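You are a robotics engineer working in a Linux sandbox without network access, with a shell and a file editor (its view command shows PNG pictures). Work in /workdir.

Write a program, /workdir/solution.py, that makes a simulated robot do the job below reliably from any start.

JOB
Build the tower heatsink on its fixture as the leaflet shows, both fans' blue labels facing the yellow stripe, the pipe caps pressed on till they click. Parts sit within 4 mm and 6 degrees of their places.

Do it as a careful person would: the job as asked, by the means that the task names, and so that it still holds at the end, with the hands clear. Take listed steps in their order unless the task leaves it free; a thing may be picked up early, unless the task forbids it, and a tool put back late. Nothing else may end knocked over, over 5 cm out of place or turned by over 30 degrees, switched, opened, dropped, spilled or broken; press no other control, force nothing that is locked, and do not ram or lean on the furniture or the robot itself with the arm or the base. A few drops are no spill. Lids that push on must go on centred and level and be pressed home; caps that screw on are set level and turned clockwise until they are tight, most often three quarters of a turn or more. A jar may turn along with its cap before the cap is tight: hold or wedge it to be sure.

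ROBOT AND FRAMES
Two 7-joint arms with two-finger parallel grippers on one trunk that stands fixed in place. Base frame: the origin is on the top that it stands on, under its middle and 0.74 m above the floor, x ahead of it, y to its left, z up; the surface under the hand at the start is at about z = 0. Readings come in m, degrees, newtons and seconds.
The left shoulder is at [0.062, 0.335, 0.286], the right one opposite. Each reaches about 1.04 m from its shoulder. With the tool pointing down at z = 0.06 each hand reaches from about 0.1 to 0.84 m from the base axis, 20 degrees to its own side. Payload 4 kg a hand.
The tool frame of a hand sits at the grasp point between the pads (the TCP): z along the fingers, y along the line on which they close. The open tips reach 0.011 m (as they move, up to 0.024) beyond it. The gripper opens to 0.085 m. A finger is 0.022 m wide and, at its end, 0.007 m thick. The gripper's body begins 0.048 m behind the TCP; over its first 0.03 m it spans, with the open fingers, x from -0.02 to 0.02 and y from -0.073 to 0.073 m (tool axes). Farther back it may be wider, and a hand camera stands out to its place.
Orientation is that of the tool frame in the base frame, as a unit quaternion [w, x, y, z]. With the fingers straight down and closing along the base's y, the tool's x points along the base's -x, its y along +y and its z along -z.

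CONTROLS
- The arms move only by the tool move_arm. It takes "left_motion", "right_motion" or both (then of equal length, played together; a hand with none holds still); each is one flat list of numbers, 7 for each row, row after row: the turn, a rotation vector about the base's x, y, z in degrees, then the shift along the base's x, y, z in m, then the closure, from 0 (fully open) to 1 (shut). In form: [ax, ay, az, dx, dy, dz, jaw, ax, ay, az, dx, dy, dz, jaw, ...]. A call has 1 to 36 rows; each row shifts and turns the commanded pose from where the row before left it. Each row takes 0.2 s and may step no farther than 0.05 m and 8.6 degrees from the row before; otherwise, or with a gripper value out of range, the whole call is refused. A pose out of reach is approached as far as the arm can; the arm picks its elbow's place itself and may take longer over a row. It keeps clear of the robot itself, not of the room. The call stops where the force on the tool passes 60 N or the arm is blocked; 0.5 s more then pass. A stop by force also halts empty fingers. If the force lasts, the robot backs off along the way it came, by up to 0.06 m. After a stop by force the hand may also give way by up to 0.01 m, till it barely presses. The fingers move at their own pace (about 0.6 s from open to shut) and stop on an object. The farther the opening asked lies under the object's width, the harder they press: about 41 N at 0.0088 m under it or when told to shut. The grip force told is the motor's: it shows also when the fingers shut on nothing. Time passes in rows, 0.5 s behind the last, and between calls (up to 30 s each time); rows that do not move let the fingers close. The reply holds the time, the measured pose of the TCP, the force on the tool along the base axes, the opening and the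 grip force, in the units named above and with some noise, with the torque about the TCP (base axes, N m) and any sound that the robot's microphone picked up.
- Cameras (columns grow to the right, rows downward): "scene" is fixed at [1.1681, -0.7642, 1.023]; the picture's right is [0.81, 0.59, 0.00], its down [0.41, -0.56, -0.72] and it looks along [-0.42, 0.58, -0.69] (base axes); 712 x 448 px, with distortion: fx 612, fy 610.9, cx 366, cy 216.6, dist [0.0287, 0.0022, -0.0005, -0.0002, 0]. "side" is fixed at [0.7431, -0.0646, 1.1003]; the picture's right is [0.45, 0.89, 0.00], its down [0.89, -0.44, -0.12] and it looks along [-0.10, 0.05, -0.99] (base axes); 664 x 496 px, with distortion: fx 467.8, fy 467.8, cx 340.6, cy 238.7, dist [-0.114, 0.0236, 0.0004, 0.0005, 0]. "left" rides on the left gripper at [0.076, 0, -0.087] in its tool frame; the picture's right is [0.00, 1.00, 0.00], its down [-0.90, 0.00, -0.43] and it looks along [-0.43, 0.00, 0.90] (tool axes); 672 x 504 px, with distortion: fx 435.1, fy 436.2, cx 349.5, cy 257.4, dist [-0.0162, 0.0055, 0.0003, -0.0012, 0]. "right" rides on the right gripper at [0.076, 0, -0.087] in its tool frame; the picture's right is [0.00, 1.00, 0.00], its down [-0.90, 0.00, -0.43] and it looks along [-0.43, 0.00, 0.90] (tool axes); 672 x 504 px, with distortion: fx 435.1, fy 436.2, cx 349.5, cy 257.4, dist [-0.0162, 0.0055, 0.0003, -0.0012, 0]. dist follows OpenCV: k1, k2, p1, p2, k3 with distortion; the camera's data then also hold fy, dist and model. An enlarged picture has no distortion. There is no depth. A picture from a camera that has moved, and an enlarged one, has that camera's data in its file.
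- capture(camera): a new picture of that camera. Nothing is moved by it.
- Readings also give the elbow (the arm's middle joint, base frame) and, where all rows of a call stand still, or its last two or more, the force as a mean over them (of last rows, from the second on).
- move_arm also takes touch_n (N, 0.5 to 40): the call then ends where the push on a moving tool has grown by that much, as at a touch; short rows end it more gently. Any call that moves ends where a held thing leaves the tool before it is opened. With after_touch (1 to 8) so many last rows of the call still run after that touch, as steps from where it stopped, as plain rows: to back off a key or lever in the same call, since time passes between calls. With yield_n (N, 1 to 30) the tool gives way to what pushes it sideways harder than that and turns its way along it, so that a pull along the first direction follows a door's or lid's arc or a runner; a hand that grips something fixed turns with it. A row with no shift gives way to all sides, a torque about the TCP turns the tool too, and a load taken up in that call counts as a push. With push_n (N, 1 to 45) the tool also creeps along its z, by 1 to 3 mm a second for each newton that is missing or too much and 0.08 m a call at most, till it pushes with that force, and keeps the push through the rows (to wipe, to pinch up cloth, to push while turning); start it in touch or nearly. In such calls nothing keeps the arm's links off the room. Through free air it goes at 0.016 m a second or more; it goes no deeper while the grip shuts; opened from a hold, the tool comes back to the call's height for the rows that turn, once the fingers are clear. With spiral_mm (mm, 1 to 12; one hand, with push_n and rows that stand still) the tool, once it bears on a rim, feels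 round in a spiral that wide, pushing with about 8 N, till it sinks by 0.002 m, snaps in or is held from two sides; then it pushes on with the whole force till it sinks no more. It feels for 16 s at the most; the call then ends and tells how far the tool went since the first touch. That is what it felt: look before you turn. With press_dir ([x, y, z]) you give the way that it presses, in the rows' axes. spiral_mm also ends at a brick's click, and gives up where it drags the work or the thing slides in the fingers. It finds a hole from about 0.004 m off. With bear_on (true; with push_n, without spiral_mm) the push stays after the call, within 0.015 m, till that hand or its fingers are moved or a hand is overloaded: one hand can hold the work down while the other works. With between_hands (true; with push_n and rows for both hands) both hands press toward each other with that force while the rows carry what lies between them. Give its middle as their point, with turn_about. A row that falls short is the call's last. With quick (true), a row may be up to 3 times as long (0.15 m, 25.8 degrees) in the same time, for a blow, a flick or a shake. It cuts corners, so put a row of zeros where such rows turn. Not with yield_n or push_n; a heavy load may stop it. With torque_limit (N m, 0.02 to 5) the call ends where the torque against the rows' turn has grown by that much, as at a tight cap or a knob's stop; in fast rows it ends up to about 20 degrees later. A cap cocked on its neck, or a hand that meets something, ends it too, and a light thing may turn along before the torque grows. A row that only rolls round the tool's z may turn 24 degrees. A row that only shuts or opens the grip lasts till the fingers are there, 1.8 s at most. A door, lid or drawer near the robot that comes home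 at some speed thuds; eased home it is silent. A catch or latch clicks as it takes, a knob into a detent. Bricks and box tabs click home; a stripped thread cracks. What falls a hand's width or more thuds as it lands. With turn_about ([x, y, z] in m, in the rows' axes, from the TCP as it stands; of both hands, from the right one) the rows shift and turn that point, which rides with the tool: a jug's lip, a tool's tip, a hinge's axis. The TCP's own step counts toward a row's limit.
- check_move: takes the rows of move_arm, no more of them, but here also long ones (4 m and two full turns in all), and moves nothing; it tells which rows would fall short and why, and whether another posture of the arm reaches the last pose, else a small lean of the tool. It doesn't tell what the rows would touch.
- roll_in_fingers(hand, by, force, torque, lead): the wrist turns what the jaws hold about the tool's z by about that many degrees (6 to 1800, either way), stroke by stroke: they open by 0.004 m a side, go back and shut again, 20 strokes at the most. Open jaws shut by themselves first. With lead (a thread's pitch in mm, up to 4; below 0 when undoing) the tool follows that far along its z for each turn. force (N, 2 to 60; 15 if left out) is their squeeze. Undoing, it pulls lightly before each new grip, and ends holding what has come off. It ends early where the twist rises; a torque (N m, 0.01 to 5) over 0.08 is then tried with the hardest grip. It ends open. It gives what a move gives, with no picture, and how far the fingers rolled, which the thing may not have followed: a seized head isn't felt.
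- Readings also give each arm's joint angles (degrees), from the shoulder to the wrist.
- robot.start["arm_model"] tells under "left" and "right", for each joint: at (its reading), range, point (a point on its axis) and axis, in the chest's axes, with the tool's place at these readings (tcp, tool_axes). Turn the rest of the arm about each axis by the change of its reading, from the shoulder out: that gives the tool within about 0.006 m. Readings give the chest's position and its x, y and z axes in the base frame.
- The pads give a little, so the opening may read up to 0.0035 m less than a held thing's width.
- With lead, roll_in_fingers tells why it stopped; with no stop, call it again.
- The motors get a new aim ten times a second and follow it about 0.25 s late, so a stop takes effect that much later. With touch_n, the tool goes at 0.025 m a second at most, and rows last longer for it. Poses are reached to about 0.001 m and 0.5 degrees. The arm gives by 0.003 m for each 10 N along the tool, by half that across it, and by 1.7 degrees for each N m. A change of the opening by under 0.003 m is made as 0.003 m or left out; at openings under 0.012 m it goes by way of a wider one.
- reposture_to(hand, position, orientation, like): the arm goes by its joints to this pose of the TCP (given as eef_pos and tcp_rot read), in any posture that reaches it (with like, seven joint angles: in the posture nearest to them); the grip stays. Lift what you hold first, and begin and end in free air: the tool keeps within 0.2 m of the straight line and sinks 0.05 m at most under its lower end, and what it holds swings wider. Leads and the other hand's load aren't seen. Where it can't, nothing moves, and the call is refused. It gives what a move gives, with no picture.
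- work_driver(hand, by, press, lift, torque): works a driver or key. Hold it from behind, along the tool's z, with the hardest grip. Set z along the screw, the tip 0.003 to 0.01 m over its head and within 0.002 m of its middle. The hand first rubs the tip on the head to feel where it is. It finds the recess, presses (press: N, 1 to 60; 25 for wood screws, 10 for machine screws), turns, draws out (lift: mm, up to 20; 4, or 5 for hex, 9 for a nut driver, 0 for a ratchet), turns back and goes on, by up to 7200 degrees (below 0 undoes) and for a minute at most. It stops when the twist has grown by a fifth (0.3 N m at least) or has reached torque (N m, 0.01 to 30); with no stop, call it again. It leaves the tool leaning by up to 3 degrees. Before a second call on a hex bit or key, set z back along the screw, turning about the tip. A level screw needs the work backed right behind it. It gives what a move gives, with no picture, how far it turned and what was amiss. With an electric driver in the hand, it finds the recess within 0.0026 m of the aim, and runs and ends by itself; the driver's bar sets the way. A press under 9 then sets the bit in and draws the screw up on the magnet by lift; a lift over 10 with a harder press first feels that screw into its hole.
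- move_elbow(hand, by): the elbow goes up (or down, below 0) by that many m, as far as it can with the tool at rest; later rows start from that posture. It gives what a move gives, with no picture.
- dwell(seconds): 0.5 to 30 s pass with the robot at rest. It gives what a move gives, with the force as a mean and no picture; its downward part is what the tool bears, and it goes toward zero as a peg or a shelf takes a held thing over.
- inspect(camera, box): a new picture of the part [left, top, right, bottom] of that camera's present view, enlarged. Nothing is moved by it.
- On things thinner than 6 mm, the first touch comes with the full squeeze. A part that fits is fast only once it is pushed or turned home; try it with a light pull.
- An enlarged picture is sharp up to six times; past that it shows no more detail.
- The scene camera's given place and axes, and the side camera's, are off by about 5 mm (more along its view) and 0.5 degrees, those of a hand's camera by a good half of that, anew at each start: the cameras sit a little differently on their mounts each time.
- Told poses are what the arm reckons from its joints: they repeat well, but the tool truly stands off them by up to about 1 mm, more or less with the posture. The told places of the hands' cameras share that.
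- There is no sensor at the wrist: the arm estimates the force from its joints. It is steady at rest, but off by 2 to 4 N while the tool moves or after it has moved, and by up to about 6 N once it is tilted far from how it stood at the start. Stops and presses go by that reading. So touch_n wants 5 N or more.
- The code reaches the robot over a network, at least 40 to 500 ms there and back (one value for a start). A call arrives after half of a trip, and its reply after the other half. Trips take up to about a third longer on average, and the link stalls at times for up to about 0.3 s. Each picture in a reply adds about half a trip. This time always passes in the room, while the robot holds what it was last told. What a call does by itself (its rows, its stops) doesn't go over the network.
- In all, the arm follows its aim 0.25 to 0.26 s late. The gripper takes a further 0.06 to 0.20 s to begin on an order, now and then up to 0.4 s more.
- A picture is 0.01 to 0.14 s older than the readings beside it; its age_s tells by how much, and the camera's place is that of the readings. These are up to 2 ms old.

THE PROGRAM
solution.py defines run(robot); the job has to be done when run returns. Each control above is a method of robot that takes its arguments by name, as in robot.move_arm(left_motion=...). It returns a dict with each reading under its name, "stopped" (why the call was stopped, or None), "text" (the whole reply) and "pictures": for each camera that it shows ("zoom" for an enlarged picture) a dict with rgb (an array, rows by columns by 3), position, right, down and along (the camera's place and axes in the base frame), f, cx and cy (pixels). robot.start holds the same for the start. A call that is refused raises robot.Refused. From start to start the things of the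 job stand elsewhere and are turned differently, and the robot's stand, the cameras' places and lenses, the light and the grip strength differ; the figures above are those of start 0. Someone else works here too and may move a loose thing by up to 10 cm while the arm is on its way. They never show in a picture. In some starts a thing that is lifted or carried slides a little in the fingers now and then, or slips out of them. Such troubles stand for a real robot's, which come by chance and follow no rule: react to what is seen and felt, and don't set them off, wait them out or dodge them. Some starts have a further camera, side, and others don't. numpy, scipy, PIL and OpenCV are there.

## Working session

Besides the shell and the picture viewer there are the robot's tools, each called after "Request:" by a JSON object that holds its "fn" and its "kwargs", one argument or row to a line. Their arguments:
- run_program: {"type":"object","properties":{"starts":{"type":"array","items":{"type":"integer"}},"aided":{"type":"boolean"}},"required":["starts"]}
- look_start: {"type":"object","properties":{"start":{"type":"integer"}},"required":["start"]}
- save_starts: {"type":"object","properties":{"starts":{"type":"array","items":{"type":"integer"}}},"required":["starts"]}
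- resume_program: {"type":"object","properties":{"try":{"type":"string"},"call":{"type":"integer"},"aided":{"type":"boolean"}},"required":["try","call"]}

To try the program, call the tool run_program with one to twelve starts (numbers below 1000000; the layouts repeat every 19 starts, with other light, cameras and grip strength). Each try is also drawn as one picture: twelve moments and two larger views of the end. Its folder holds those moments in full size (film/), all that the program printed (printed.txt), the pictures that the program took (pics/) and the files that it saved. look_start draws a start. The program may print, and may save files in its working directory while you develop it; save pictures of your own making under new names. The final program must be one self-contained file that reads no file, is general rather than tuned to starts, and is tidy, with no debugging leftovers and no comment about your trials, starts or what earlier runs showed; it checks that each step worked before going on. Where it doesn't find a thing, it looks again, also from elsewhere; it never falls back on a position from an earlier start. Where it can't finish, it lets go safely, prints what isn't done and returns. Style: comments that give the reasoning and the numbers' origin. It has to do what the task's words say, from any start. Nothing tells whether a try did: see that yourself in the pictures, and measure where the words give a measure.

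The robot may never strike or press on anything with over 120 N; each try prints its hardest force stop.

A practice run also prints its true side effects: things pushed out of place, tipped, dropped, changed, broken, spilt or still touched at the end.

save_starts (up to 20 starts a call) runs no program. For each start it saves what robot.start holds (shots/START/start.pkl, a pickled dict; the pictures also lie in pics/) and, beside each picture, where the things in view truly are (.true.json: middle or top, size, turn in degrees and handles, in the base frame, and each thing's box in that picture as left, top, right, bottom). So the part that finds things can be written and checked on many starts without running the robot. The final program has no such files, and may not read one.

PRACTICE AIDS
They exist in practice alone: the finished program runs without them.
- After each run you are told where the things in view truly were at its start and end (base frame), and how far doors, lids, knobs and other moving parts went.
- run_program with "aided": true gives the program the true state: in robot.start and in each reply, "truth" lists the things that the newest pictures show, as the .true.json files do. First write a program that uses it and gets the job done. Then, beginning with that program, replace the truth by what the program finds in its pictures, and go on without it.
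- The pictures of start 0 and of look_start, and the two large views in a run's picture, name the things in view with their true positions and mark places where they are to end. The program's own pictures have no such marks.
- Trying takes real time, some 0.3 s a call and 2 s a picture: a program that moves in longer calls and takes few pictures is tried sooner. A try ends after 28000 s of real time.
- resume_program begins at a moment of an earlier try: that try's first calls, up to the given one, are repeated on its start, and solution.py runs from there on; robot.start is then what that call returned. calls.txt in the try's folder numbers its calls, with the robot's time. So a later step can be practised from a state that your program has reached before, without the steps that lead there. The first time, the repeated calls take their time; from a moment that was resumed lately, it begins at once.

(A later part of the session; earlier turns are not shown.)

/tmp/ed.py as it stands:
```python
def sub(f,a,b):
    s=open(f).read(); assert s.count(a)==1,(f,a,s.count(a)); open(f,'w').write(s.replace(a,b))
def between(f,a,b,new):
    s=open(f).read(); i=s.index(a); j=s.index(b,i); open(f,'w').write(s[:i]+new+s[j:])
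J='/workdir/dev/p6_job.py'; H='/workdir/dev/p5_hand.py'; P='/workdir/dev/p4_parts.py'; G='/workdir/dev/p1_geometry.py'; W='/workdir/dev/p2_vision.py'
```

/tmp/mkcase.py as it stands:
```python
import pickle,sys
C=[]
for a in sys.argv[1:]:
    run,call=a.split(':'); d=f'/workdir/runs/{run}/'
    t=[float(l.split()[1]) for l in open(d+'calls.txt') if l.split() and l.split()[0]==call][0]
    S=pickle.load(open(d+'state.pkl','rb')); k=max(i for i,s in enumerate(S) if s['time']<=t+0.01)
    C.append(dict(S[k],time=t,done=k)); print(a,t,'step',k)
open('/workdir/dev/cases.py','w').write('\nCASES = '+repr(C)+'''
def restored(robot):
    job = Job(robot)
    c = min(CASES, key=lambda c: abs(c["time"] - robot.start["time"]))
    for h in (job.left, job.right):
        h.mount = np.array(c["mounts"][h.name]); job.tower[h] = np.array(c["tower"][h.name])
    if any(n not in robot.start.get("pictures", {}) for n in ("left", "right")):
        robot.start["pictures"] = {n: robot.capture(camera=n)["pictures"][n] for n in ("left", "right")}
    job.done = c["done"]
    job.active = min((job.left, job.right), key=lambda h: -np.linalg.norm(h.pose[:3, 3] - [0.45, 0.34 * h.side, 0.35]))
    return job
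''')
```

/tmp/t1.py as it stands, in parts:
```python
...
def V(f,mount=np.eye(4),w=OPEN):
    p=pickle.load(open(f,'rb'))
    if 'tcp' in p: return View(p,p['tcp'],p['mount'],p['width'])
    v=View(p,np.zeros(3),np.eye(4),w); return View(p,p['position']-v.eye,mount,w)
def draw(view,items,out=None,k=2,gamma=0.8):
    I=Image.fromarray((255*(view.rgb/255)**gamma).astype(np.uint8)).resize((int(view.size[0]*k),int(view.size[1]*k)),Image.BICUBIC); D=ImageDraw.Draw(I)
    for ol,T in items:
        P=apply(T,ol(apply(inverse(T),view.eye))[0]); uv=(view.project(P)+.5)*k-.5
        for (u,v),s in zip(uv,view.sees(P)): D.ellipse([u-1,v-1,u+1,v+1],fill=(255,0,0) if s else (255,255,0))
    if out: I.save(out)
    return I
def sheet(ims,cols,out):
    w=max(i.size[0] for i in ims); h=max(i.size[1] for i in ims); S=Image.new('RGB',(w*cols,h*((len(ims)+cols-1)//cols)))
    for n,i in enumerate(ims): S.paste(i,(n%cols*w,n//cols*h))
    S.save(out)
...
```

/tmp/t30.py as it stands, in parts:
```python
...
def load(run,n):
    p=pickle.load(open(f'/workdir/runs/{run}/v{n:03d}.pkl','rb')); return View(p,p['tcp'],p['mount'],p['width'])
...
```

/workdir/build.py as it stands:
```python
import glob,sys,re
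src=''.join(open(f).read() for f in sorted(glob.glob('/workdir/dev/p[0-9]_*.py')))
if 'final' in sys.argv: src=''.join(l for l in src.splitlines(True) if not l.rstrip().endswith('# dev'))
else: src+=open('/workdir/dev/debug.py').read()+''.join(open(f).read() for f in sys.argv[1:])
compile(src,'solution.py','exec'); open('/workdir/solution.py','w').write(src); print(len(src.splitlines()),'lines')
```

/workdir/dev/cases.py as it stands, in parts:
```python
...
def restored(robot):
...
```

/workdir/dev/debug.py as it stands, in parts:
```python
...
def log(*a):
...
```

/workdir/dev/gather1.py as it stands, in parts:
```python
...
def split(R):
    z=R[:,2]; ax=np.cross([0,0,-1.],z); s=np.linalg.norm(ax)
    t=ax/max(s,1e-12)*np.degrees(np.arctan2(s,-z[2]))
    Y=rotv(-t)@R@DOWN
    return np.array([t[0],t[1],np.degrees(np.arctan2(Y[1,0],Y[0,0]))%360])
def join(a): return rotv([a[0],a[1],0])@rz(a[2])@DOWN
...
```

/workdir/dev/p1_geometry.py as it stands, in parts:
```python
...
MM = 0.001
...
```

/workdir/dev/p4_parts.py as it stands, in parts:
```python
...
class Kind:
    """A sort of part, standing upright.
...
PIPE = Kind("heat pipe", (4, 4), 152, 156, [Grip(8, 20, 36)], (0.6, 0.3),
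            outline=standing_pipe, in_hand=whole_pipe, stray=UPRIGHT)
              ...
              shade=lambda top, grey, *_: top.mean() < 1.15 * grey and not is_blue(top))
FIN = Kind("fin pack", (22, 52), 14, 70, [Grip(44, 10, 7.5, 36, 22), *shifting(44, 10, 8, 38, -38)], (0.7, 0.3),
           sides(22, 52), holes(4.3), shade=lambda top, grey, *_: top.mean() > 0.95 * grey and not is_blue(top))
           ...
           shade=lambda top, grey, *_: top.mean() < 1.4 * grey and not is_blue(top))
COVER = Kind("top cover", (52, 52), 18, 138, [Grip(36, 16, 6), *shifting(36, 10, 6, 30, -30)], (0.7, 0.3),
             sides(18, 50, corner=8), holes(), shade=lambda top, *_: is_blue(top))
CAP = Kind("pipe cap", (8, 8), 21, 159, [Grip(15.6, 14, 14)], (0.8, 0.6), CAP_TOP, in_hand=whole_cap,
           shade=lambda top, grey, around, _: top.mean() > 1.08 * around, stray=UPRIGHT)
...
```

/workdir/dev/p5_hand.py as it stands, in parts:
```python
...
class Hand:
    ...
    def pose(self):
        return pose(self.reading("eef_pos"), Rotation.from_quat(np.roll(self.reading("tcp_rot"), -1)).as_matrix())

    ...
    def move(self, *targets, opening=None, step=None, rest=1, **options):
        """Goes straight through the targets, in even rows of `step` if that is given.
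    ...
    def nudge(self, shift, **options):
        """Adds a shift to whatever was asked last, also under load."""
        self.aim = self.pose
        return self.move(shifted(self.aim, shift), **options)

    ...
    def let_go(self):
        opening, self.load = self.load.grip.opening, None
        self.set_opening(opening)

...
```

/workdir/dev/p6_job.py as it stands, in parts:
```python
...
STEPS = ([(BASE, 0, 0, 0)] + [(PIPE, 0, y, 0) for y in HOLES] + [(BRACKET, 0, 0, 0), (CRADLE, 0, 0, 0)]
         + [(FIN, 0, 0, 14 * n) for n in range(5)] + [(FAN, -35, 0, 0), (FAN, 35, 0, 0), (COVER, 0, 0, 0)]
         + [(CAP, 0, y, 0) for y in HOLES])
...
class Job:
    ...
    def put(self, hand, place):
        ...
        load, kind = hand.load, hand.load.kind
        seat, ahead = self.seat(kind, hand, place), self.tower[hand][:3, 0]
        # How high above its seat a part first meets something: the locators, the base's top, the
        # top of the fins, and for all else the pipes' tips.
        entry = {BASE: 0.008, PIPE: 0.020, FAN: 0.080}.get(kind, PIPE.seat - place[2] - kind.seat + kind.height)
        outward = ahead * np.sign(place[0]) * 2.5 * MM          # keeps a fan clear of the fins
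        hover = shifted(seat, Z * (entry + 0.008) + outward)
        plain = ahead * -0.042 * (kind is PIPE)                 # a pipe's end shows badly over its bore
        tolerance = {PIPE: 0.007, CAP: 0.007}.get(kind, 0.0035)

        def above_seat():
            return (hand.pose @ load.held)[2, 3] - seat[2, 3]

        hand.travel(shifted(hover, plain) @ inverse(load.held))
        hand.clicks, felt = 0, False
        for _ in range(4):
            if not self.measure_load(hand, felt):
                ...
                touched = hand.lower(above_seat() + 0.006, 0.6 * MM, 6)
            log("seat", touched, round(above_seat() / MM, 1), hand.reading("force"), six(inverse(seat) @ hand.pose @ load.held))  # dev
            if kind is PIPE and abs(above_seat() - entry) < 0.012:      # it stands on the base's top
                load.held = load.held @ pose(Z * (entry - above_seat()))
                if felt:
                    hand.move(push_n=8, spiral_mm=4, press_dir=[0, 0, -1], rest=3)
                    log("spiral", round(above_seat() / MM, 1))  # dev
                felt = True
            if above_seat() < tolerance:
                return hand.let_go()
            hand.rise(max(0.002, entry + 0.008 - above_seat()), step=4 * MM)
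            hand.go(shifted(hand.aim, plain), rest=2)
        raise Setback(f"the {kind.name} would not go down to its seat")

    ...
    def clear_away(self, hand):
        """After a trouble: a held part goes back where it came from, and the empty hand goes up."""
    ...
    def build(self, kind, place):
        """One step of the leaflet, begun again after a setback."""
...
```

```bash
cd /workdir; cat /tmp/t1.py; cat mont.py; grep -n "seated fan cradle\|seated fin\|close fan cradle\|held fan cradle" runs/047_start126/log.txt | cut -c1-150
```

```text
import pickle,sys,time,glob,os
exec(''.join(open(f).read() for f in sorted(glob.glob('/workdir/dev/p[1-4]_*.py'))))
from PIL import Image, ImageDraw
np.set_printoptions(suppress=True,precision=2,linewidth=160)
def V(f,mount=np.eye(4),w=OPEN):
    p=pickle.load(open(f,'rb'))
    if 'tcp' in p: return View(p,p['tcp'],p['mount'],p['width'])
    v=View(p,np.zeros(3),np.eye(4),w); return View(p,p['position']-v.eye,mount,w)
def draw(view,items,out=None,k=2,gamma=0.8):
    I=Image.fromarray((255*(view.rgb/255)**gamma).astype(np.uint8)).resize((int(view.size[0]*k),int(view.size[1]*k)),Image.BICUBIC); D=ImageDraw.Draw(I)
    for ol,T in items:
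        P=apply(T,ol(apply(inverse(T),view.eye))[0]); uv=(view.project(P)+.5)*k-.5
        for (u,v),s in zip(uv,view.sees(P)): D.ellipse([u-1,v-1,u+1,v+1],fill=(255,0,0) if s else (255,255,0))
    if out: I.save(out)
    return I
def sheet(ims,cols,out):
    w=max(i.size[0] for i in ims); h=max(i.size[1] for i in ims); S=Image.new('RGB',(w*cols,h*((len(ims)+cols-1)//cols)))
    for n,i in enumerate(ims): S.paste(i,(n%cols*w,n//cols*h))
    S.save(out)
def P6(T): return np.concatenate([T[:3,3]*1e3,turn_vector(T[:3,:3])])
STARTS=[16,1,3,8,12,15]
LOG=[]
def log(*a): LOG.append(a)
six=lambda T: np.round(P6(T),1)
quality=lambda f: f"{f.support:.2f}/{f.weakest:.2f}"
import sys
from PIL import Image, ImageDraw
def mont(files,cols=2,out='/tmp/m.png',scale=1.0):
    ims=[Image.open(f).convert('RGB') for f in files]
    ims=[im.resize((int(im.width*scale),int(im.height*scale)),Image.LANCZOS) for im in ims]
    w=max(i.width for i in ims);h=max(i.height for i in ims)
    M=Image.new('RGB',(w*cols,h*((len(ims)+cols-1)//cols)))
    for k,im in enumerate(ims):
        ImageDraw.Draw(im).text((3,3),files[k].split('/')[-1],fill=(255,0,0))
        M.paste(im,(w*(k%cols),h*(k//cols)))
    M.save(out)
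if __name__=='__main__':
    mont(sys.argv[4:],int(sys.argv[2]),sys.argv[1],float(sys.argv[3]))
190:close fan cradle [ 445.9 -190.3   32.5   -0.     0.    -0.1] q 1.00/1.00 #42
192:close fan cradle [ 445.9 -190.2   32.2   -0.     0.    -0. ] q 1.00/1.00 #43
198:held fan cradle [ 0.   0.4 -0.4  0.1 -0.   0.3] q 0.99/1.00 #44
209:seated fan cradle [-0.4  0.2  0.2  0.   0.1  0.5] q 0.94/0.88 #45
238:seated fin pack [-0.5  0.5 -0.6 -0.  -0.1  0.1] q 0.94/1.00 #50
261:seated fin pack [-0.7 -0.1 -0.3  0.  -0.1  0.1] q 0.97/1.00 #54
298:seated fin pack [-1.2  0.3 -0.5  0.  -0.1  0. ] q 0.91/1.00 #63
320:seated fin pack [-1.6 -0.8 -0.7 -0.  -0.1  0. ] q 0.90/0.88 #67
347:seated fin pack [-1.9  0.2 -0.8 -0.  -0.1  0.1] q 0.82/0.65 #72
```

```bash
cd /workdir; python3 - <<'E'
exec(open('/tmp/t1.py').read())
ims=[]
for n in (42,45,50,47):
    try:
        v=V(f'runs/047_start126/v{n:03d}.pkl'); ims.append(draw(v,[],k=1.2,gamma=0.6))
    except Exception as e: print(e)
sheet(ims,2,'/tmp/m.png')
E
```

```text
(no output)
```

View /tmp/m.png

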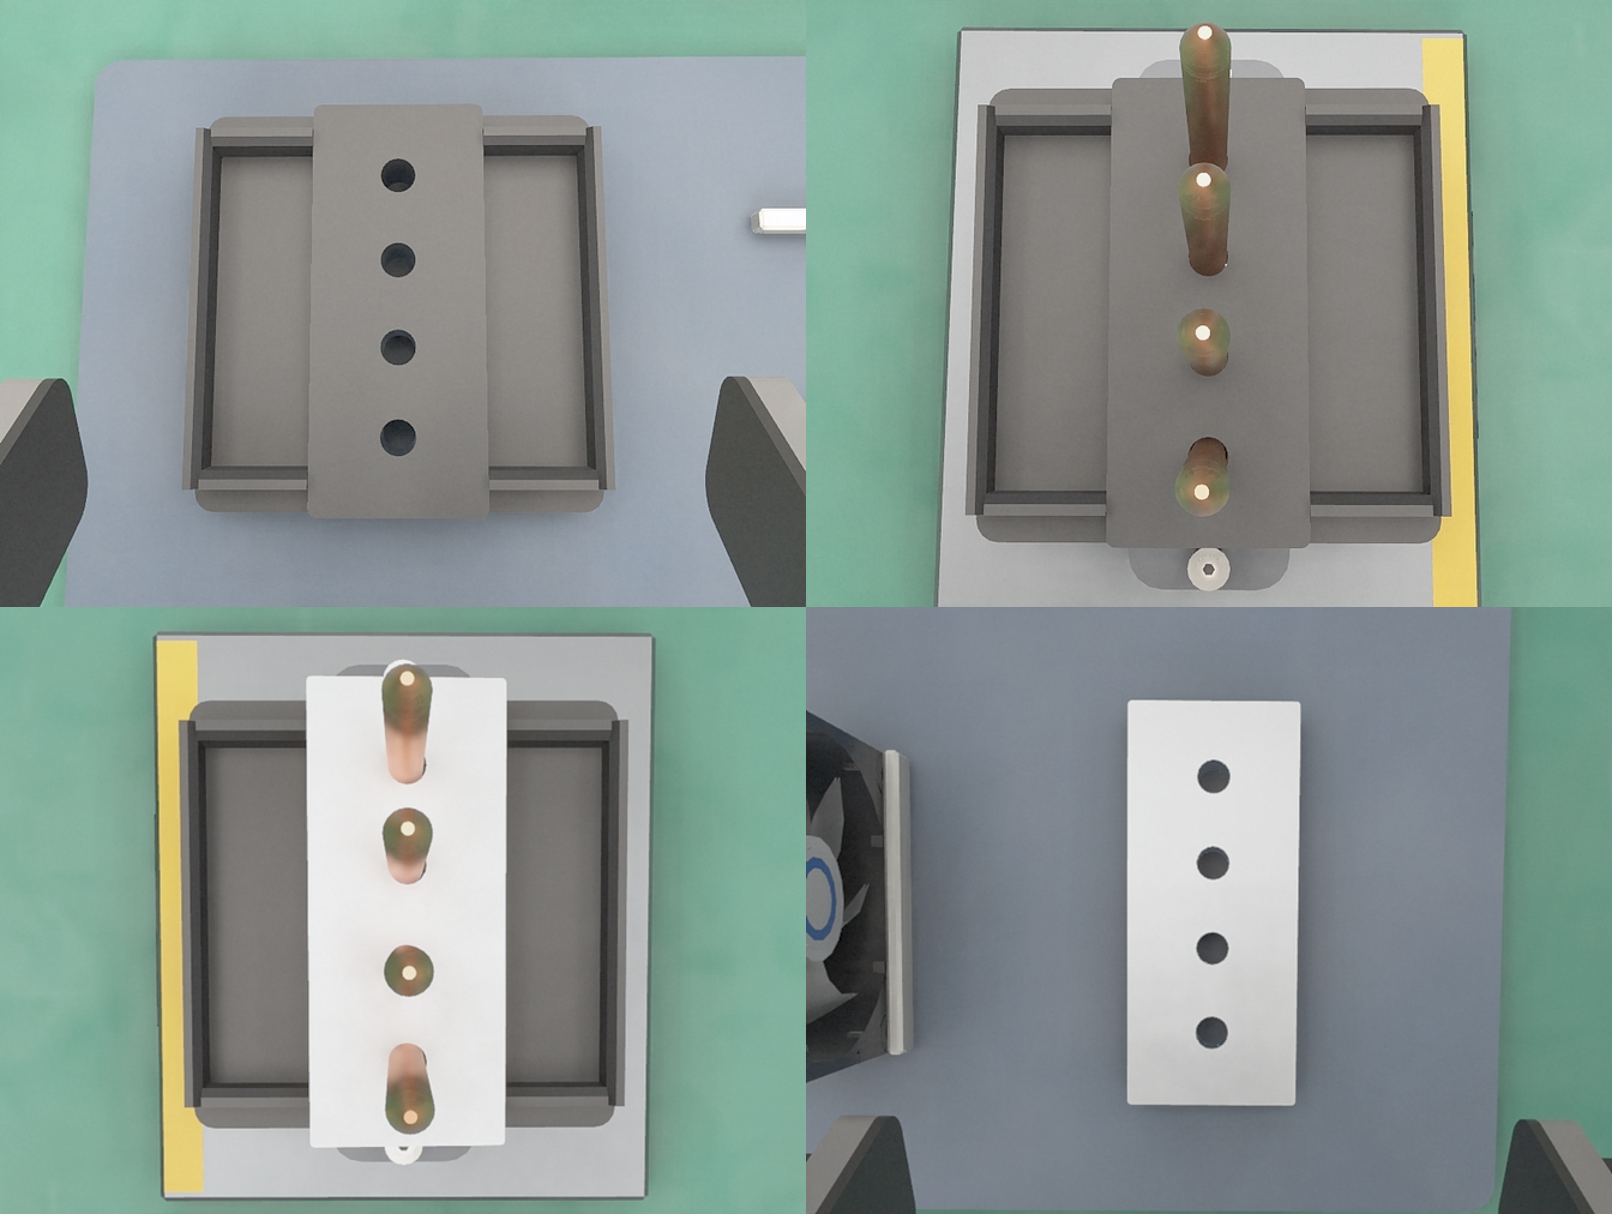

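```bash
cd /workdir; python3 - <<'E'
exec(open('/tmp/ed.py').read())
sub(P,'FIN = Kind("fin pack", (22, 52), 14, 70,','FIN = Kind("fin pack", (22, 52), 14, 68,')
sub(P,'COVER = Kind("top cover", (52, 52), 18, 138,','COVER = Kind("top cover", (52, 52), 18, 136,')
sub(J,'''            if above_seat() < tolerance:
                return hand.let_go()
''','''            if kind is FIN and 0.0015 < above_seat() < 0.005:
                hand.move(push_n=8, spiral_mm=2, press_dir=[0, 0, -1], rest=3)
                log("spiral", round(above_seat() / MM, 1))  # dev
            if above_seat() < tolerance:
                return hand.let_go()
''')
sub(J,'{PIPE: 0.007, CAP: 0.007}.get(kind, 0.0035)','{PIPE: 0.007, CAP: 0.007, FIN: 0.005, COVER: 0.005}.get(kind, 0.0035)')
E
cat > /tmp/watch.py <<'E'

_lm = log_move
_last = [None]
def log_move(h, options):
    _lm(h, options)
    if h.pose[2, 3] < 0.16 and abs(h.pose[1, 3] - WATCH[0]) < 0.07:
        t = h.robot.capture(camera="scene").get("truth")
        t = t["things"] if isinstance(t, dict) else t
        s = " | ".join(f"{x['centre'][2]*1e3:.1f} t{x.get('tilt')} {x['centre'][:2]} {x['foot_top_z']}" for x in t if abs(x['centre'][1] - WATCH[0]) < 0.06 and x['name'] in ('fin pack', 'fan cradle'))
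        if s != _last[0]: log("TRUTH", s)
        _last[0] = s
WATCH = [0]
def run(robot):
    job = restored(robot)
    WATCH[0] = job.tower[job.left][1, 3]
    for kind, *place in STEPS[job.done:8]:
        log("----", kind.name, place, job.active.reply["time"], job)
        job.build(kind, np.array(place) * MM)
        job.done += 1
    job.clear_away(job.active)
E
for s in 124 126 127 129 130 132 133; do python3 - <<E
import pickle
d='/workdir/runs/047_start$s/'
S=pickle.load(open(d+'state.pkl','rb')); t=S[7]['time']
print($s,[l.split()[0] for l in open(d+'calls.txt') if l.split() and l.split()[0].isdigit() and abs(float(l.split()[1])-t)<0.06])
E
done
```

```text
124 ['192']
126 ['189']
127 ['309']
129 ['193', '194']
130 ['196']
132 ['217']
133 ['288']
```

```bash
cd /workdir; python3 /tmp/mkcase.py 047_start124:192 047_start126:189 047_start129:193 047_start130:196 047_start132:217 047_start133:288 047_start127:309; python3 build.py dev/cases.py /tmp/watch.py
```

```text
047_start124:192 436.9 step 7
047_start126:189 459.6 step 7
047_start129:193 427.9 step 7
047_start130:196 447.8 step 7
047_start132:217 481.9 step 7
047_start133:288 690.7 step 7
047_start127:309 691.2 step 7
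1548 lines
```

Request:
{"fn": "resume_program", "kwargs": {
  "try": "047_start126",
  "call": 189,
  "aided": true
}}

```text
start 126: the program ran to its end; ended at 545 s after 33 calls; force stops 0; side effects: none; picture: runs/051_start126/film.png
truly, at the start (base frame, m): base block middle [0.635, -0.195, 0.018], turned 90.0 degrees; spring bracket middle [0.56, -0.195, 0.021], turned 90.0 degrees; fan cradle middle [0.445, -0.19, 0.021], turned 90.0 degrees; tower fan middle [0.62, 0.35, 0.046], turned 90.0 degrees; tower fan middle [0.535, 0.35, 0.046], turned 90.0 degrees; fin pack middle [0.631, 0.19, 0.013], turned 90.0 degrees; fin pack middle [0.557, 0.19, 0.013], turned 90.0 degrees; fin pack middle [0.483, 0.19, 0.013], turned 90.0 degrees; fin pack middle [0.409, 0.19, 0.013], turned 90.0 degrees; fin pack middle [0.435, 0.35, 0.013], turned 90.0 degrees; top cover middle [0.46, -0.35, 0.015], turned 90.0 degrees; short heat pipe middle [0.57, -0.41, 0.082], turned 90.0 degrees; short heat pipe middle [0.57, -0.37, 0.082], turned 90.0 degrees; short heat pipe middle [0.57, -0.33, 0.082], turned 90.0 degrees; short heat pipe middle [0.57, -0.29, 0.082], turned 90.0 degrees; pipe cap middle [0.635, -0.41, 0.017], turned 90.0 degrees
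truly, at the end (base frame, m): spring bracket middle [0.55, 0.0, 0.049], turned 90.0 degrees; fan cradle middle [0.55, 0.0, 0.06], turned 91.0 degrees; tower fan middle [0.62, 0.35, 0.046], turned 90.0 degrees; tower fan middle [0.535, 0.35, 0.046], turned 90.0 degrees; fin pack middle [0.631, 0.19, 0.013], turned 90.0 degrees; fin pack middle [0.557, 0.19, 0.013], turned 90.0 degrees; fin pack middle [0.483, 0.19, 0.013], turned 90.0 degrees; fin pack middle [0.409, 0.19, 0.013], turned 90.0 degrees; fin pack middle [0.55, 0.0, 0.079], turned 91.0 degrees; top cover middle [0.46, -0.35, 0.015], turned 90.0 degrees; short heat pipe middle [0.551, -0.033, 0.098], turned 103.0 degrees; short heat pipe middle [0.55, -0.011, 0.098], turned 102.0 degrees; short heat pipe middle [0.549, 0.033, 0.098], turned 103.0 degrees; short heat pipe middle [0.55, 0.011, 0.098], turned 102.0 degrees; pipe cap middle [0.635, -0.41, 0.017], turned 90.0 degrees; pipe cap middle [0.635, -0.37, 0.017], turned 90.0 degrees
```

```bash
cd /workdir; grep -A14 "^entry" runs/051_start126/log.txt | cut -c1-520
```

```text
entry False 89.5 [0.6 0.5 1.2]
      mv l 514.0 [550.6  43.1 102.5] d [ 0.3 -0.4 -0.6] F [1.2 0.6 1.4] w 43.9 q [ 10  44 -15  88 -16  42  80] {'touch_n': 7} 
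TRUTH 60.0 t0 [0.55, 0.0] [0.045, 0.075] | 82.0 t0 [0.551, -0.001] [0.075, 0.089]
      mv l 516.8 [551.   43.1 102.2] d [ 0.7 -0.4  8. ] F [1.3 0.6 1.5] w 43.9 q [ 10  43 -15  89 -16  41  80] {'touch_n': 6} ["stopped in row 9 (left hand): the force on the tool changed by as much as was asked; the commanded pose now lies on the row's line, as far along as the tool got"]
TRUTH 60.0 t1 [0.55, 0.0] [0.045, 0.076] | 82.0 t0 [0.551, -0.001] [0.075, 0.089]
seat True 2.6 [1.3 0.6 1.5] [ 0.7 -0.4  2.6 -0.  -0.5 -0.1]
      mv l 534.5 [549.1  44.1  99.6] d [-1.9  1.  -2.6] F [2.8 1.9 7.8] w 43.9 q [ 10  44 -16  90 -15  41  78] {'push_n': 8, 'spiral_mm': 2, 'press_dir': [0, 0, -1]} ['the left tool went since the first touch: [-0.0024, 0.0011, -0.0027]']
TRUTH 60.0 t0 [0.55, 0.0] [0.045, 0.075] | 79.0 t0 [0.55, 0.0] [0.072, 0.086]
spiral -0.1
      mv l 537.1 [548.8  44.2  99.5] d [-0.3  0.1 -0.1] F [ 2.7  1.5 -0.1] w 54.0 q [ 10  44 -16  90 -14  41  78]  
      mv l 539.7 [547.7  45.  240.2] d [-1.1  0.8 -4.8] F [ 1.6  1.1 -0.6] w 54.0 q [ 10  33 -16  79 -13  61  72]  
      mv l 541.2 [548.3  44.  244.8] d [-0.5 -0.2 -0.2] F [ 2.   1.7 -1.1] w 85.2 q [ 10  33 -16  79 -13  61  71]  
seated fin pack [-0.6  0.8  0.2  0.  -0.   1.4] q 0.96/1.00 #5
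      mv l 543.0 [548.3  44.3 265. ] d [0.  0.3 0.2] F [0.4 0.3 0. ] w 85.2 q [ 10  32 -16  76 -13  64  70]  
      mv l 544.5 [548.2  44.4 264.7] d [-0.1  0.4 -0.1] F [ 0.5  0.3 -0.1] w 85.2 q [ 10  32 -16  76 -13  64  70]  
```

Request:
{"fn": "resume_program", "kwargs": {
  "try": "047_start130",
  "call": 196,
  "aided": true
}}

```text
start 130: the program ran to its end; ended at 530 s after 33 calls; force stops 0; side effects: none; picture: runs/052_start130/film.png
truly, at the start (base frame, m): base block middle [0.585, -0.245, 0.018], turned 90.0 degrees; spring bracket middle [0.51, -0.245, 0.021], turned 90.0 degrees; fan cradle middle [0.395, -0.24, 0.021], turned 90.0 degrees; tower fan middle [0.57, 0.3, 0.046], turned 90.0 degrees; tower fan middle [0.485, 0.3, 0.046], turned 90.0 degrees; fin pack middle [0.581, 0.14, 0.013], turned 90.0 degrees; fin pack middle [0.507, 0.14, 0.013], turned 90.0 degrees; fin pack middle [0.433, 0.14, 0.013], turned 90.0 degrees; fin pack middle [0.359, 0.14, 0.013], turned 90.0 degrees; fin pack middle [0.385, 0.3, 0.013], turned 90.0 degrees; top cover middle [0.41, -0.4, 0.015], turned 90.0 degrees; short heat pipe middle [0.52, -0.46, 0.082], turned 90.0 degrees; short heat pipe middle [0.52, -0.42, 0.082], turned 90.0 degrees; short heat pipe middle [0.52, -0.38, 0.082], turned 90.0 degrees; short heat pipe middle [0.52, -0.34, 0.082], turned 90.0 degrees; pipe cap middle [0.585, -0.46, 0.017], turned 90.0 degrees
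truly, at the end (base frame, m): base block middle [0.5, -0.049, 0.03], turned 90.0 degrees; spring bracket middle [0.5, -0.049, 0.049], turned 90.0 degrees; fan cradle middle [0.5, -0.048, 0.06], turned 91.0 degrees; tower fan middle [0.57, 0.3, 0.046], turned 90.0 degrees; tower fan middle [0.485, 0.3, 0.046], turned 90.0 degrees; fin pack middle [0.581, 0.14, 0.013], turned 90.0 degrees; fin pack middle [0.507, 0.14, 0.013], turned 90.0 degrees; fin pack middle [0.433, 0.14, 0.013], turned 90.0 degrees; fin pack middle [0.359, 0.14, 0.013], turned 90.0 degrees; fin pack middle [0.5, -0.048, 0.079], turned 91.0 degrees; top cover middle [0.41, -0.4, 0.015], turned 90.0 degrees; short heat pipe middle [0.5, -0.081, 0.098], turned 102.0 degrees; short heat pipe middle [0.5, -0.059, 0.098], turned 101.0 degrees; short heat pipe middle [0.499, -0.015, 0.098], turned 102.0 degrees; short heat pipe middle [0.499, -0.037, 0.098], turned 101.0 degrees; pipe cap middle [0.585, -0.46, 0.017], turned 90.0 degrees
```

Request:
{"fn": "resume_program", "kwargs": {
  "try": "047_start133",
  "call": 288,
  "aided": true
}}

```text
start 133: the program ran to its end; ended at 790 s after 44 calls; force stops 0; side effects: none; picture: runs/053_start133/film.png
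truly, at the start (base frame, m): base block middle [0.635, -0.195, 0.018], turned 90.0 degrees; spring bracket middle [0.56, -0.195, 0.021], turned 90.0 degrees; fan cradle middle [0.445, -0.19, 0.021], turned 90.0 degrees; tower fan middle [0.634, 0.378, 0.046], turned 91.0 degrees; tower fan middle [0.549, 0.377, 0.046], turned 91.0 degrees; fin pack middle [0.648, 0.219, 0.013], turned 91.0 degrees; fin pack middle [0.574, 0.217, 0.013], turned 91.0 degrees; fin pack middle [0.5, 0.216, 0.013], turned 91.0 degrees; fin pack middle [0.426, 0.215, 0.013], turned 91.0 degrees; fin pack middle [0.449, 0.375, 0.013], turned 91.0 degrees; top cover middle [0.46, -0.35, 0.015], turned 90.0 degrees; short heat pipe middle [0.57, -0.41, 0.082], turned 90.0 degrees; short heat pipe middle [0.57, -0.37, 0.082], turned 90.0 degrees; short heat pipe middle [0.57, -0.33, 0.082], turned 90.0 degrees; short heat pipe middle [0.57, -0.29, 0.082], turned 90.0 degrees; pipe cap middle [0.635, -0.41, 0.017], turned 90.0 degrees
truly, at the end (base frame, m): base block middle [0.55, 0.0, 0.03], turned 90.0 degrees; spring bracket middle [0.55, 0.001, 0.049], turned 90.0 degrees; fan cradle middle [0.55, 0.0, 0.06], turned 90.0 degrees; tower fan middle [0.634, 0.378, 0.046], turned 91.0 degrees; tower fan middle [0.549, 0.377, 0.046], turned 91.0 degrees; fin pack middle [0.648, 0.219, 0.013], turned 91.0 degrees; fin pack middle [0.55, 0.0, 0.079], turned 90.0 degrees; fin pack middle [0.5, 0.216, 0.013], turned 91.0 degrees; fin pack middle [0.426, 0.215, 0.013], turned 91.0 degrees; fin pack middle [0.449, 0.375, 0.013], turned 91.0 degrees; top cover middle [0.46, -0.35, 0.015], turned 90.0 degrees; short heat pipe middle [0.55, -0.011, 0.098], turned 91.0 degrees; short heat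 pipe middle [0.55, 0.011, 0.098], turned 90.0 degrees; short heat pipe middle [0.55, 0.033, 0.098], turned 90.0 degrees; short heat pipe middle [0.55, -0.033, 0.098], turned 82.0 degrees; pipe cap middle [0.635, -0.41, 0.017], turned 90.0 degrees
Setback: the fin pack slipped out of the fingers
```

Request:
{"fn": "resume_program", "kwargs": {
  "try": "047_start124",
  "call": 192,
  "aided": true
}}

```text
start 124: the program ran to its end; ended at 517 s after 32 calls; force stops 0; side effects: none; picture: runs/054_start124/film.png
truly, at the start (base frame, m): base block middle [0.585, -0.195, 0.018], turned 90.0 degrees; spring bracket middle [0.51, -0.195, 0.021], turned 90.0 degrees; fan cradle middle [0.395, -0.19, 0.021], turned 90.0 degrees; tower fan middle [0.57, 0.35, 0.046], turned 90.0 degrees; tower fan middle [0.485, 0.35, 0.046], turned 90.0 degrees; fin pack middle [0.581, 0.19, 0.013], turned 90.0 degrees; fin pack middle [0.507, 0.19, 0.013], turned 90.0 degrees; fin pack middle [0.433, 0.19, 0.013], turned 90.0 degrees; fin pack middle [0.359, 0.19, 0.013], turned 90.0 degrees; fin pack middle [0.385, 0.35, 0.013], turned 90.0 degrees; top cover middle [0.41, -0.35, 0.015], turned 90.0 degrees; short heat pipe middle [0.52, -0.41, 0.082], turned 90.0 degrees; short heat pipe middle [0.52, -0.37, 0.082], turned 90.0 degrees; short heat pipe middle [0.52, -0.33, 0.082], turned 90.0 degrees; short heat pipe middle [0.52, -0.29, 0.082], turned 90.0 degrees; pipe cap middle [0.585, -0.41, 0.017], turned 90.0 degrees
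truly, at the end (base frame, m): base block middle [0.5, 0.0, 0.03], turned 90.0 degrees; spring bracket middle [0.5, 0.0, 0.049], turned 90.0 degrees; fan cradle middle [0.5, 0.0, 0.06], turned 91.0 degrees; tower fan middle [0.57, 0.35, 0.046], turned 90.0 degrees; tower fan middle [0.485, 0.35, 0.046], turned 90.0 degrees; fin pack middle [0.581, 0.19, 0.013], turned 90.0 degrees; fin pack middle [0.507, 0.19, 0.013], turned 90.0 degrees; fin pack middle [0.433, 0.19, 0.013], turned 90.0 degrees; fin pack middle [0.359, 0.19, 0.013], turned 90.0 degrees; fin pack middle [0.5, 0.0, 0.079], turned 91.0 degrees; top cover middle [0.41, -0.35, 0.015], turned 90.0 degrees; short heat pipe middle [0.5, -0.011, 0.098], turned 102.0 degrees; short heat pipe middle [0.501, -0.033, 0.098], turned 101.0 degrees; short heat pipe middle [0.5, 0.033, 0.098], turned 102.0 degrees; short heat pipe middle [0.5, 0.011, 0.098], turned 102.0 degrees; pipe cap middle [0.585, -0.41, 0.017], turned 90.0 degrees
```

```bash
cd /workdir; for d in runs/05[234]_*; do echo $d; grep -A14 "^entry" $d/log.txt | cut -c1-420 | tail -n +3; done
```

```text
runs/052_start130
TRUTH 60.0 t0 [0.5, -0.049] [0.045, 0.075] | 82.0 t0 [0.501, -0.05] [0.075, 0.089]
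      mv l 503.3 [500.4  -3.9 104.2] d [0.1 0.4 9.3] F [0.1 0.8 1.9] w 43.9 q [ 20  40  -9  94 -22  38  80] {'touch_n': 6} ["stopped in row 7 (left hand): the force on the tool changed by as much as was asked; the commanded pose now lies on the row's line, as far along as the tool got"]
TRUTH 60.0 t0 [0.5, -0.049] [0.045, 0.075] | 82.0 t0 [0.501, -0.049] [0.075, 0.089]
seat True 3.7 [0.1 0.8 1.9] [ 0.2  0.3  3.7 -0.2 -0.1  0.1]
      mv l 520.8 [498.7  -2.5 101.3] d [-1.7  1.4 -2.9] F [0.1 2.5 7.6] w 43.9 q [ 20  40 -10  95 -21  37  78] {'push_n': 8, 'spiral_mm': 2, 'press_dir': [0, 0, -1]} ['the left tool went since the first touch: [-0.0021, 0.0017, -0.0025]']
TRUTH 60.0 t0 [0.5, -0.048] [0.045, 0.075] | 79.0 t0 [0.5, -0.048] [0.072, 0.086]
spiral 0.6
      mv l 523.0 [498.5  -2.5 101.3] d [-0.2  0.   0. ] F [-0.2  1.5 -1. ] w 53.6 q [ 20  40 -11  95 -21  37  78]  
      mv l 525.3 [497.2  -2.  239.9] d [-1.3  0.5 -5.1] F [ 0.6  1.4 -0.6] w 53.6 q [ 20  29  -9  85 -17  57  70]  
      mv l 526.8 [499.   -2.5 244.9] d [ 0.5  0.  -0.1] F [ 0.   0.5 -0.1] w 85.2 q [ 20  29  -9  84 -17  57  69]  
seated fin pack [-0.3  1.3  0.9 -0.1 -0.   1.3] q 0.97/1.00 #5
      mv l 528.3 [499.6  -3.2 265.1] d [ 0.6 -0.7  0.2] F [-0.4  0.8 -1. ] w 85.2 q [ 20  28  -9  82 -17  60  68]  
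      mv l 529.8 [499.6  -3.2 264.7] d [ 0.6 -0.7 -0.2] F [-0.3  0.8 -1.1] w 85.2 q [ 20  28  -9  82 -17  60  68]  
runs/053_start133
TRUTH 60.0 t0 [0.55, 0.001] [0.045, 0.075] | 81.0 t0 [0.55, 0.0] [0.074, 0.089]
      mv l 780.8 [550.1  44.7 100.3] d [ 0.3 -0.3  5.6] F [-1.3 -0.7  2.5] w 44.0 q [  4  45 -25  88  -5  41  72] {'touch_n': 6} ["stopped in row 11 (left hand): the force on the tool changed by as much as was asked; the commanded pose now lies on the row's line, as far along as the tool got"]
TRUTH 60.0 t0 [0.55, 0.0] [0.045, 0.075] | 79.0 t0 [0.55, 0.0] [0.072, 0.086]
seat True 0.3 [-1.3 -0.7  2.5] [ 0.1 -0.4  0.3 -0.1  0.1 -0.1]
      mv l 782.6 [550.1  44.7 100.3] d [0. 0. 0.] F [-1.6 -0.6  2.1] w 54.0 q [  5  45 -25  88  -5  41  72]  
      mv l 784.8 [549.8  44.7 245.4] d [-0.3  0.   0.4] F [-1.9  0.4  0.2] w 54.0 q [  4  35 -26  77  -6  61  68]  
      mv l 786.6 [549.8  44.7 245.3] d [-0.3  0.   0.3] F [-2.1  0.2 -0.1] w 84.7 q [  4  35 -26  77  -6  61  68]  
seated fin pack [-0.1 -0.7  0.5 -0.  -0.  -0.1] q 0.96/1.00 #8
      mv l 788.2 [549.   44.5 265.5] d [-0.8 -0.2  0.2] F [-1.9 -1.7 -1.2] w 84.7 q [  4  34 -26  75  -6  64  67]  
      mv l 789.6 [549.   44.6 265.1] d [-0.8 -0.1 -0.2] F [-2.1 -1.5 -1.2] w 84.7 q [  4  34 -26  75  -6  64  67]  
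runs/054_start124
TRUTH 60.0 t0 [0.5, 0.0] [0.045, 0.075] | 82.0 t0 [0.499, 0.0] [0.075, 0.089]
      mv l 490.7 [499.6  45.  103.3] d [-0.1  0.3  8.8] F [0.9 1.  1.4] w 44.0 q [ 16  38  -8  99 -26  38  88] {'touch_n': 6} ["stopped in row 7 (left hand): the force on the tool changed by as much as was asked; the commanded pose now lies on the row's line, as far along as the tool got"]
TRUTH 60.0 t0 [0.5, 0.0] [0.045, 0.075] | 82.0 t0 [0.5, 0.0] [0.075, 0.089]
seat True 2.8 [0.9 1.  1.4] [-0.3  0.3  2.8 -0.  -0.1 -0.2]
      mv l 508.1 [499.8  44.6 100.1] d [ 0.2 -0.4 -3.2] F [ 0.3 -1.4  8. ] w 44.0 q [ 14  38 -10 100 -25  36  87] {'push_n': 8, 'spiral_mm': 2, 'press_dir': [0, 0, -1]} ['the left tool went since the first touch: [0.0004, -0.0004, -0.0029]']
TRUTH 60.0 t1 [0.501, 0.0] [0.045, 0.076] | 79.0 t1 [0.501, 0.0] [0.072, 0.087]
spiral -0.0
      mv l 510.5 [499.5  44.7 100.3] d [-0.3  0.1  0.2] F [-0.2  0.3 -0.8] w 53.5 q [ 14  38 -10 100 -25  36  87]  
TRUTH 60.0 t0 [0.5, 0.0] [0.045, 0.075] | 79.0 t0 [0.5, 0.0] [0.072, 0.086]
      mv l 512.6 [498.7  46.2 240.7] d [-0.8  1.5 -4.3] F [ 1.3  0.7 -1.3] w 53.5 q [ 16  26  -8  89 -20  57  77]  
      mv l 514.0 [499.7  44.7 244.6] d [ 0.2  0.  -0.4] F [ 0.2  1.4 -1.9] w 85.3 q [ 16  26  -8  89 -20  57  77]  
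seated fin pack [ 0.2 -0.3  0.  -0.   0.   0.8] q 0.96/0.94 #5
      mv l 515.5 [499.7  44.8 264. ] d [ 0.   0.1 -0.6] F [ 0.9  2.1 -1.5] w 85.3 q [ 16  25  -8  87 -20  60  75]  
```

```bash
cd /workdir; python3 - <<'E'
exec(open('/tmp/ed.py').read())
sub(J,'''            if kind is FIN and 0.0015 < above_seat() < 0.005:
                hand.move(push_n=8, spiral_mm=2, press_dir=[0, 0, -1], rest=3)
''','''            if kind is FIN and 0.002 < above_seat() < 0.005:            # on the walls of the fans' pockets, 3 mm high
                centred = hand.pose[:3, 3]
                hand.move(push_n=8, spiral_mm=2, press_dir=[0, 0, -1], rest=3)
                hand.nudge((centred - hand.pose[:3, 3]) * [0.7, 0.7, 0], rest=2)      # it drags the stack by its play
''')
E
grep -n "close fan \[\|held fan \[\|seated fan \[\|askew fan \|TROUBLE" runs/047_start130/log.txt | cut -c1-170; ls runs/047_start130/film | head -20
```

```text
352:close fan [484.7 299.8  85.9   0.1  -0.1  -0. ] q 0.91/0.97 #68
354:close fan [484.5 299.7  86.    0.1  -0.1  -0. ] q 0.93/1.00 #69
361:TROUBLE the fan slipped out of the fingers [464.3   5.7 261.3 179.7   0.5  -0.7]
366:seated fan [-0.5  0.2 -0.1  0.  -0.  -0. ] q 0.38/0.00 #70
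368:seated fan [-0.9  0.3  0.   0.  -0.  -0. ] q 0.32/0.00 #71
370:seated fan [-0.5 -3.6 -0.1 -0.   0.  -0.1] q 0.27/0.00 #72
401:askew fan False [464.9 -53.1  98.    0.   -0.   -0. ] 3 [463.  -51.3  80.3   2.8  -5.7   0.8] q 0.34/0.18 #84
406:askew fan True [523.2 134.7  31.3   0.    0.    2.9] 3 [522.9 133.6  31.3  -0.1   0.1   2.8] q 0.88/0.75 #87
410:close fan [522.5 134.4  31.3  -0.1  -0.1 -87.3] q 0.84/0.50 #88
422:TROUBLE the fan had to be set down for a better grip [353.8  -3.5  73.8  84.  -83.8  58.9]
452:askew fan False [352.9 -48.9  86.   -0.    0.1  90. ] 3 [352.9 -50.1  80.2  -0.1   0.5  89.9] q 0.82/0.70 #100
460:close fan [352.9 -49.4  80.   -0.5  -0.3 -90. ] q 0.97/0.91 #103
467:held fan [-0.3  0.4  0.3  0.  -0.  -0. ] q 0.84/0.75 #104
481:seated fan [-0.6 -0.2 -0.1 -0.  -0.1 -0.4] q 0.73/0.93 #105
490:close fan [569.7 299.7  86.1   0.   -0.1  -0. ] q 0.94/0.94 #107
492:close fan [569.5 299.8  86.4   0.1  -0.2  -0.2] q 0.91/0.81 #108
498:held fan [ 0.   0.3  0.2  0.1 -0.2 -0.1] q 0.90/0.94 #109
511:seated fan [ 0.3  0.3 -0.1  0.  -0.1  0.3] q 0.82/0.87 #110
00_0s.png
01_55s.png
02_91s.png
03_156s.png
04_226s.png
05_314s.png
06_448s.png
07_621s.png
08_821s.png
09_1015s.png
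10_1189s.png
11_1330s.png
```

```bash
cd /workdir; python3 - <<'E'
exec(open('/tmp/t1.py').read())
ims=[]
for n in (68,86,87,101,102,107):
    try:
        v=V(f'runs/047_start130/v{n:03d}.pkl'); ims.append(draw(v,[],k=0.95,gamma=0.55))
    except Exception as e: print(e)
sheet(ims,3,'/tmp/m.png')
E
```

```text
(no output)
```

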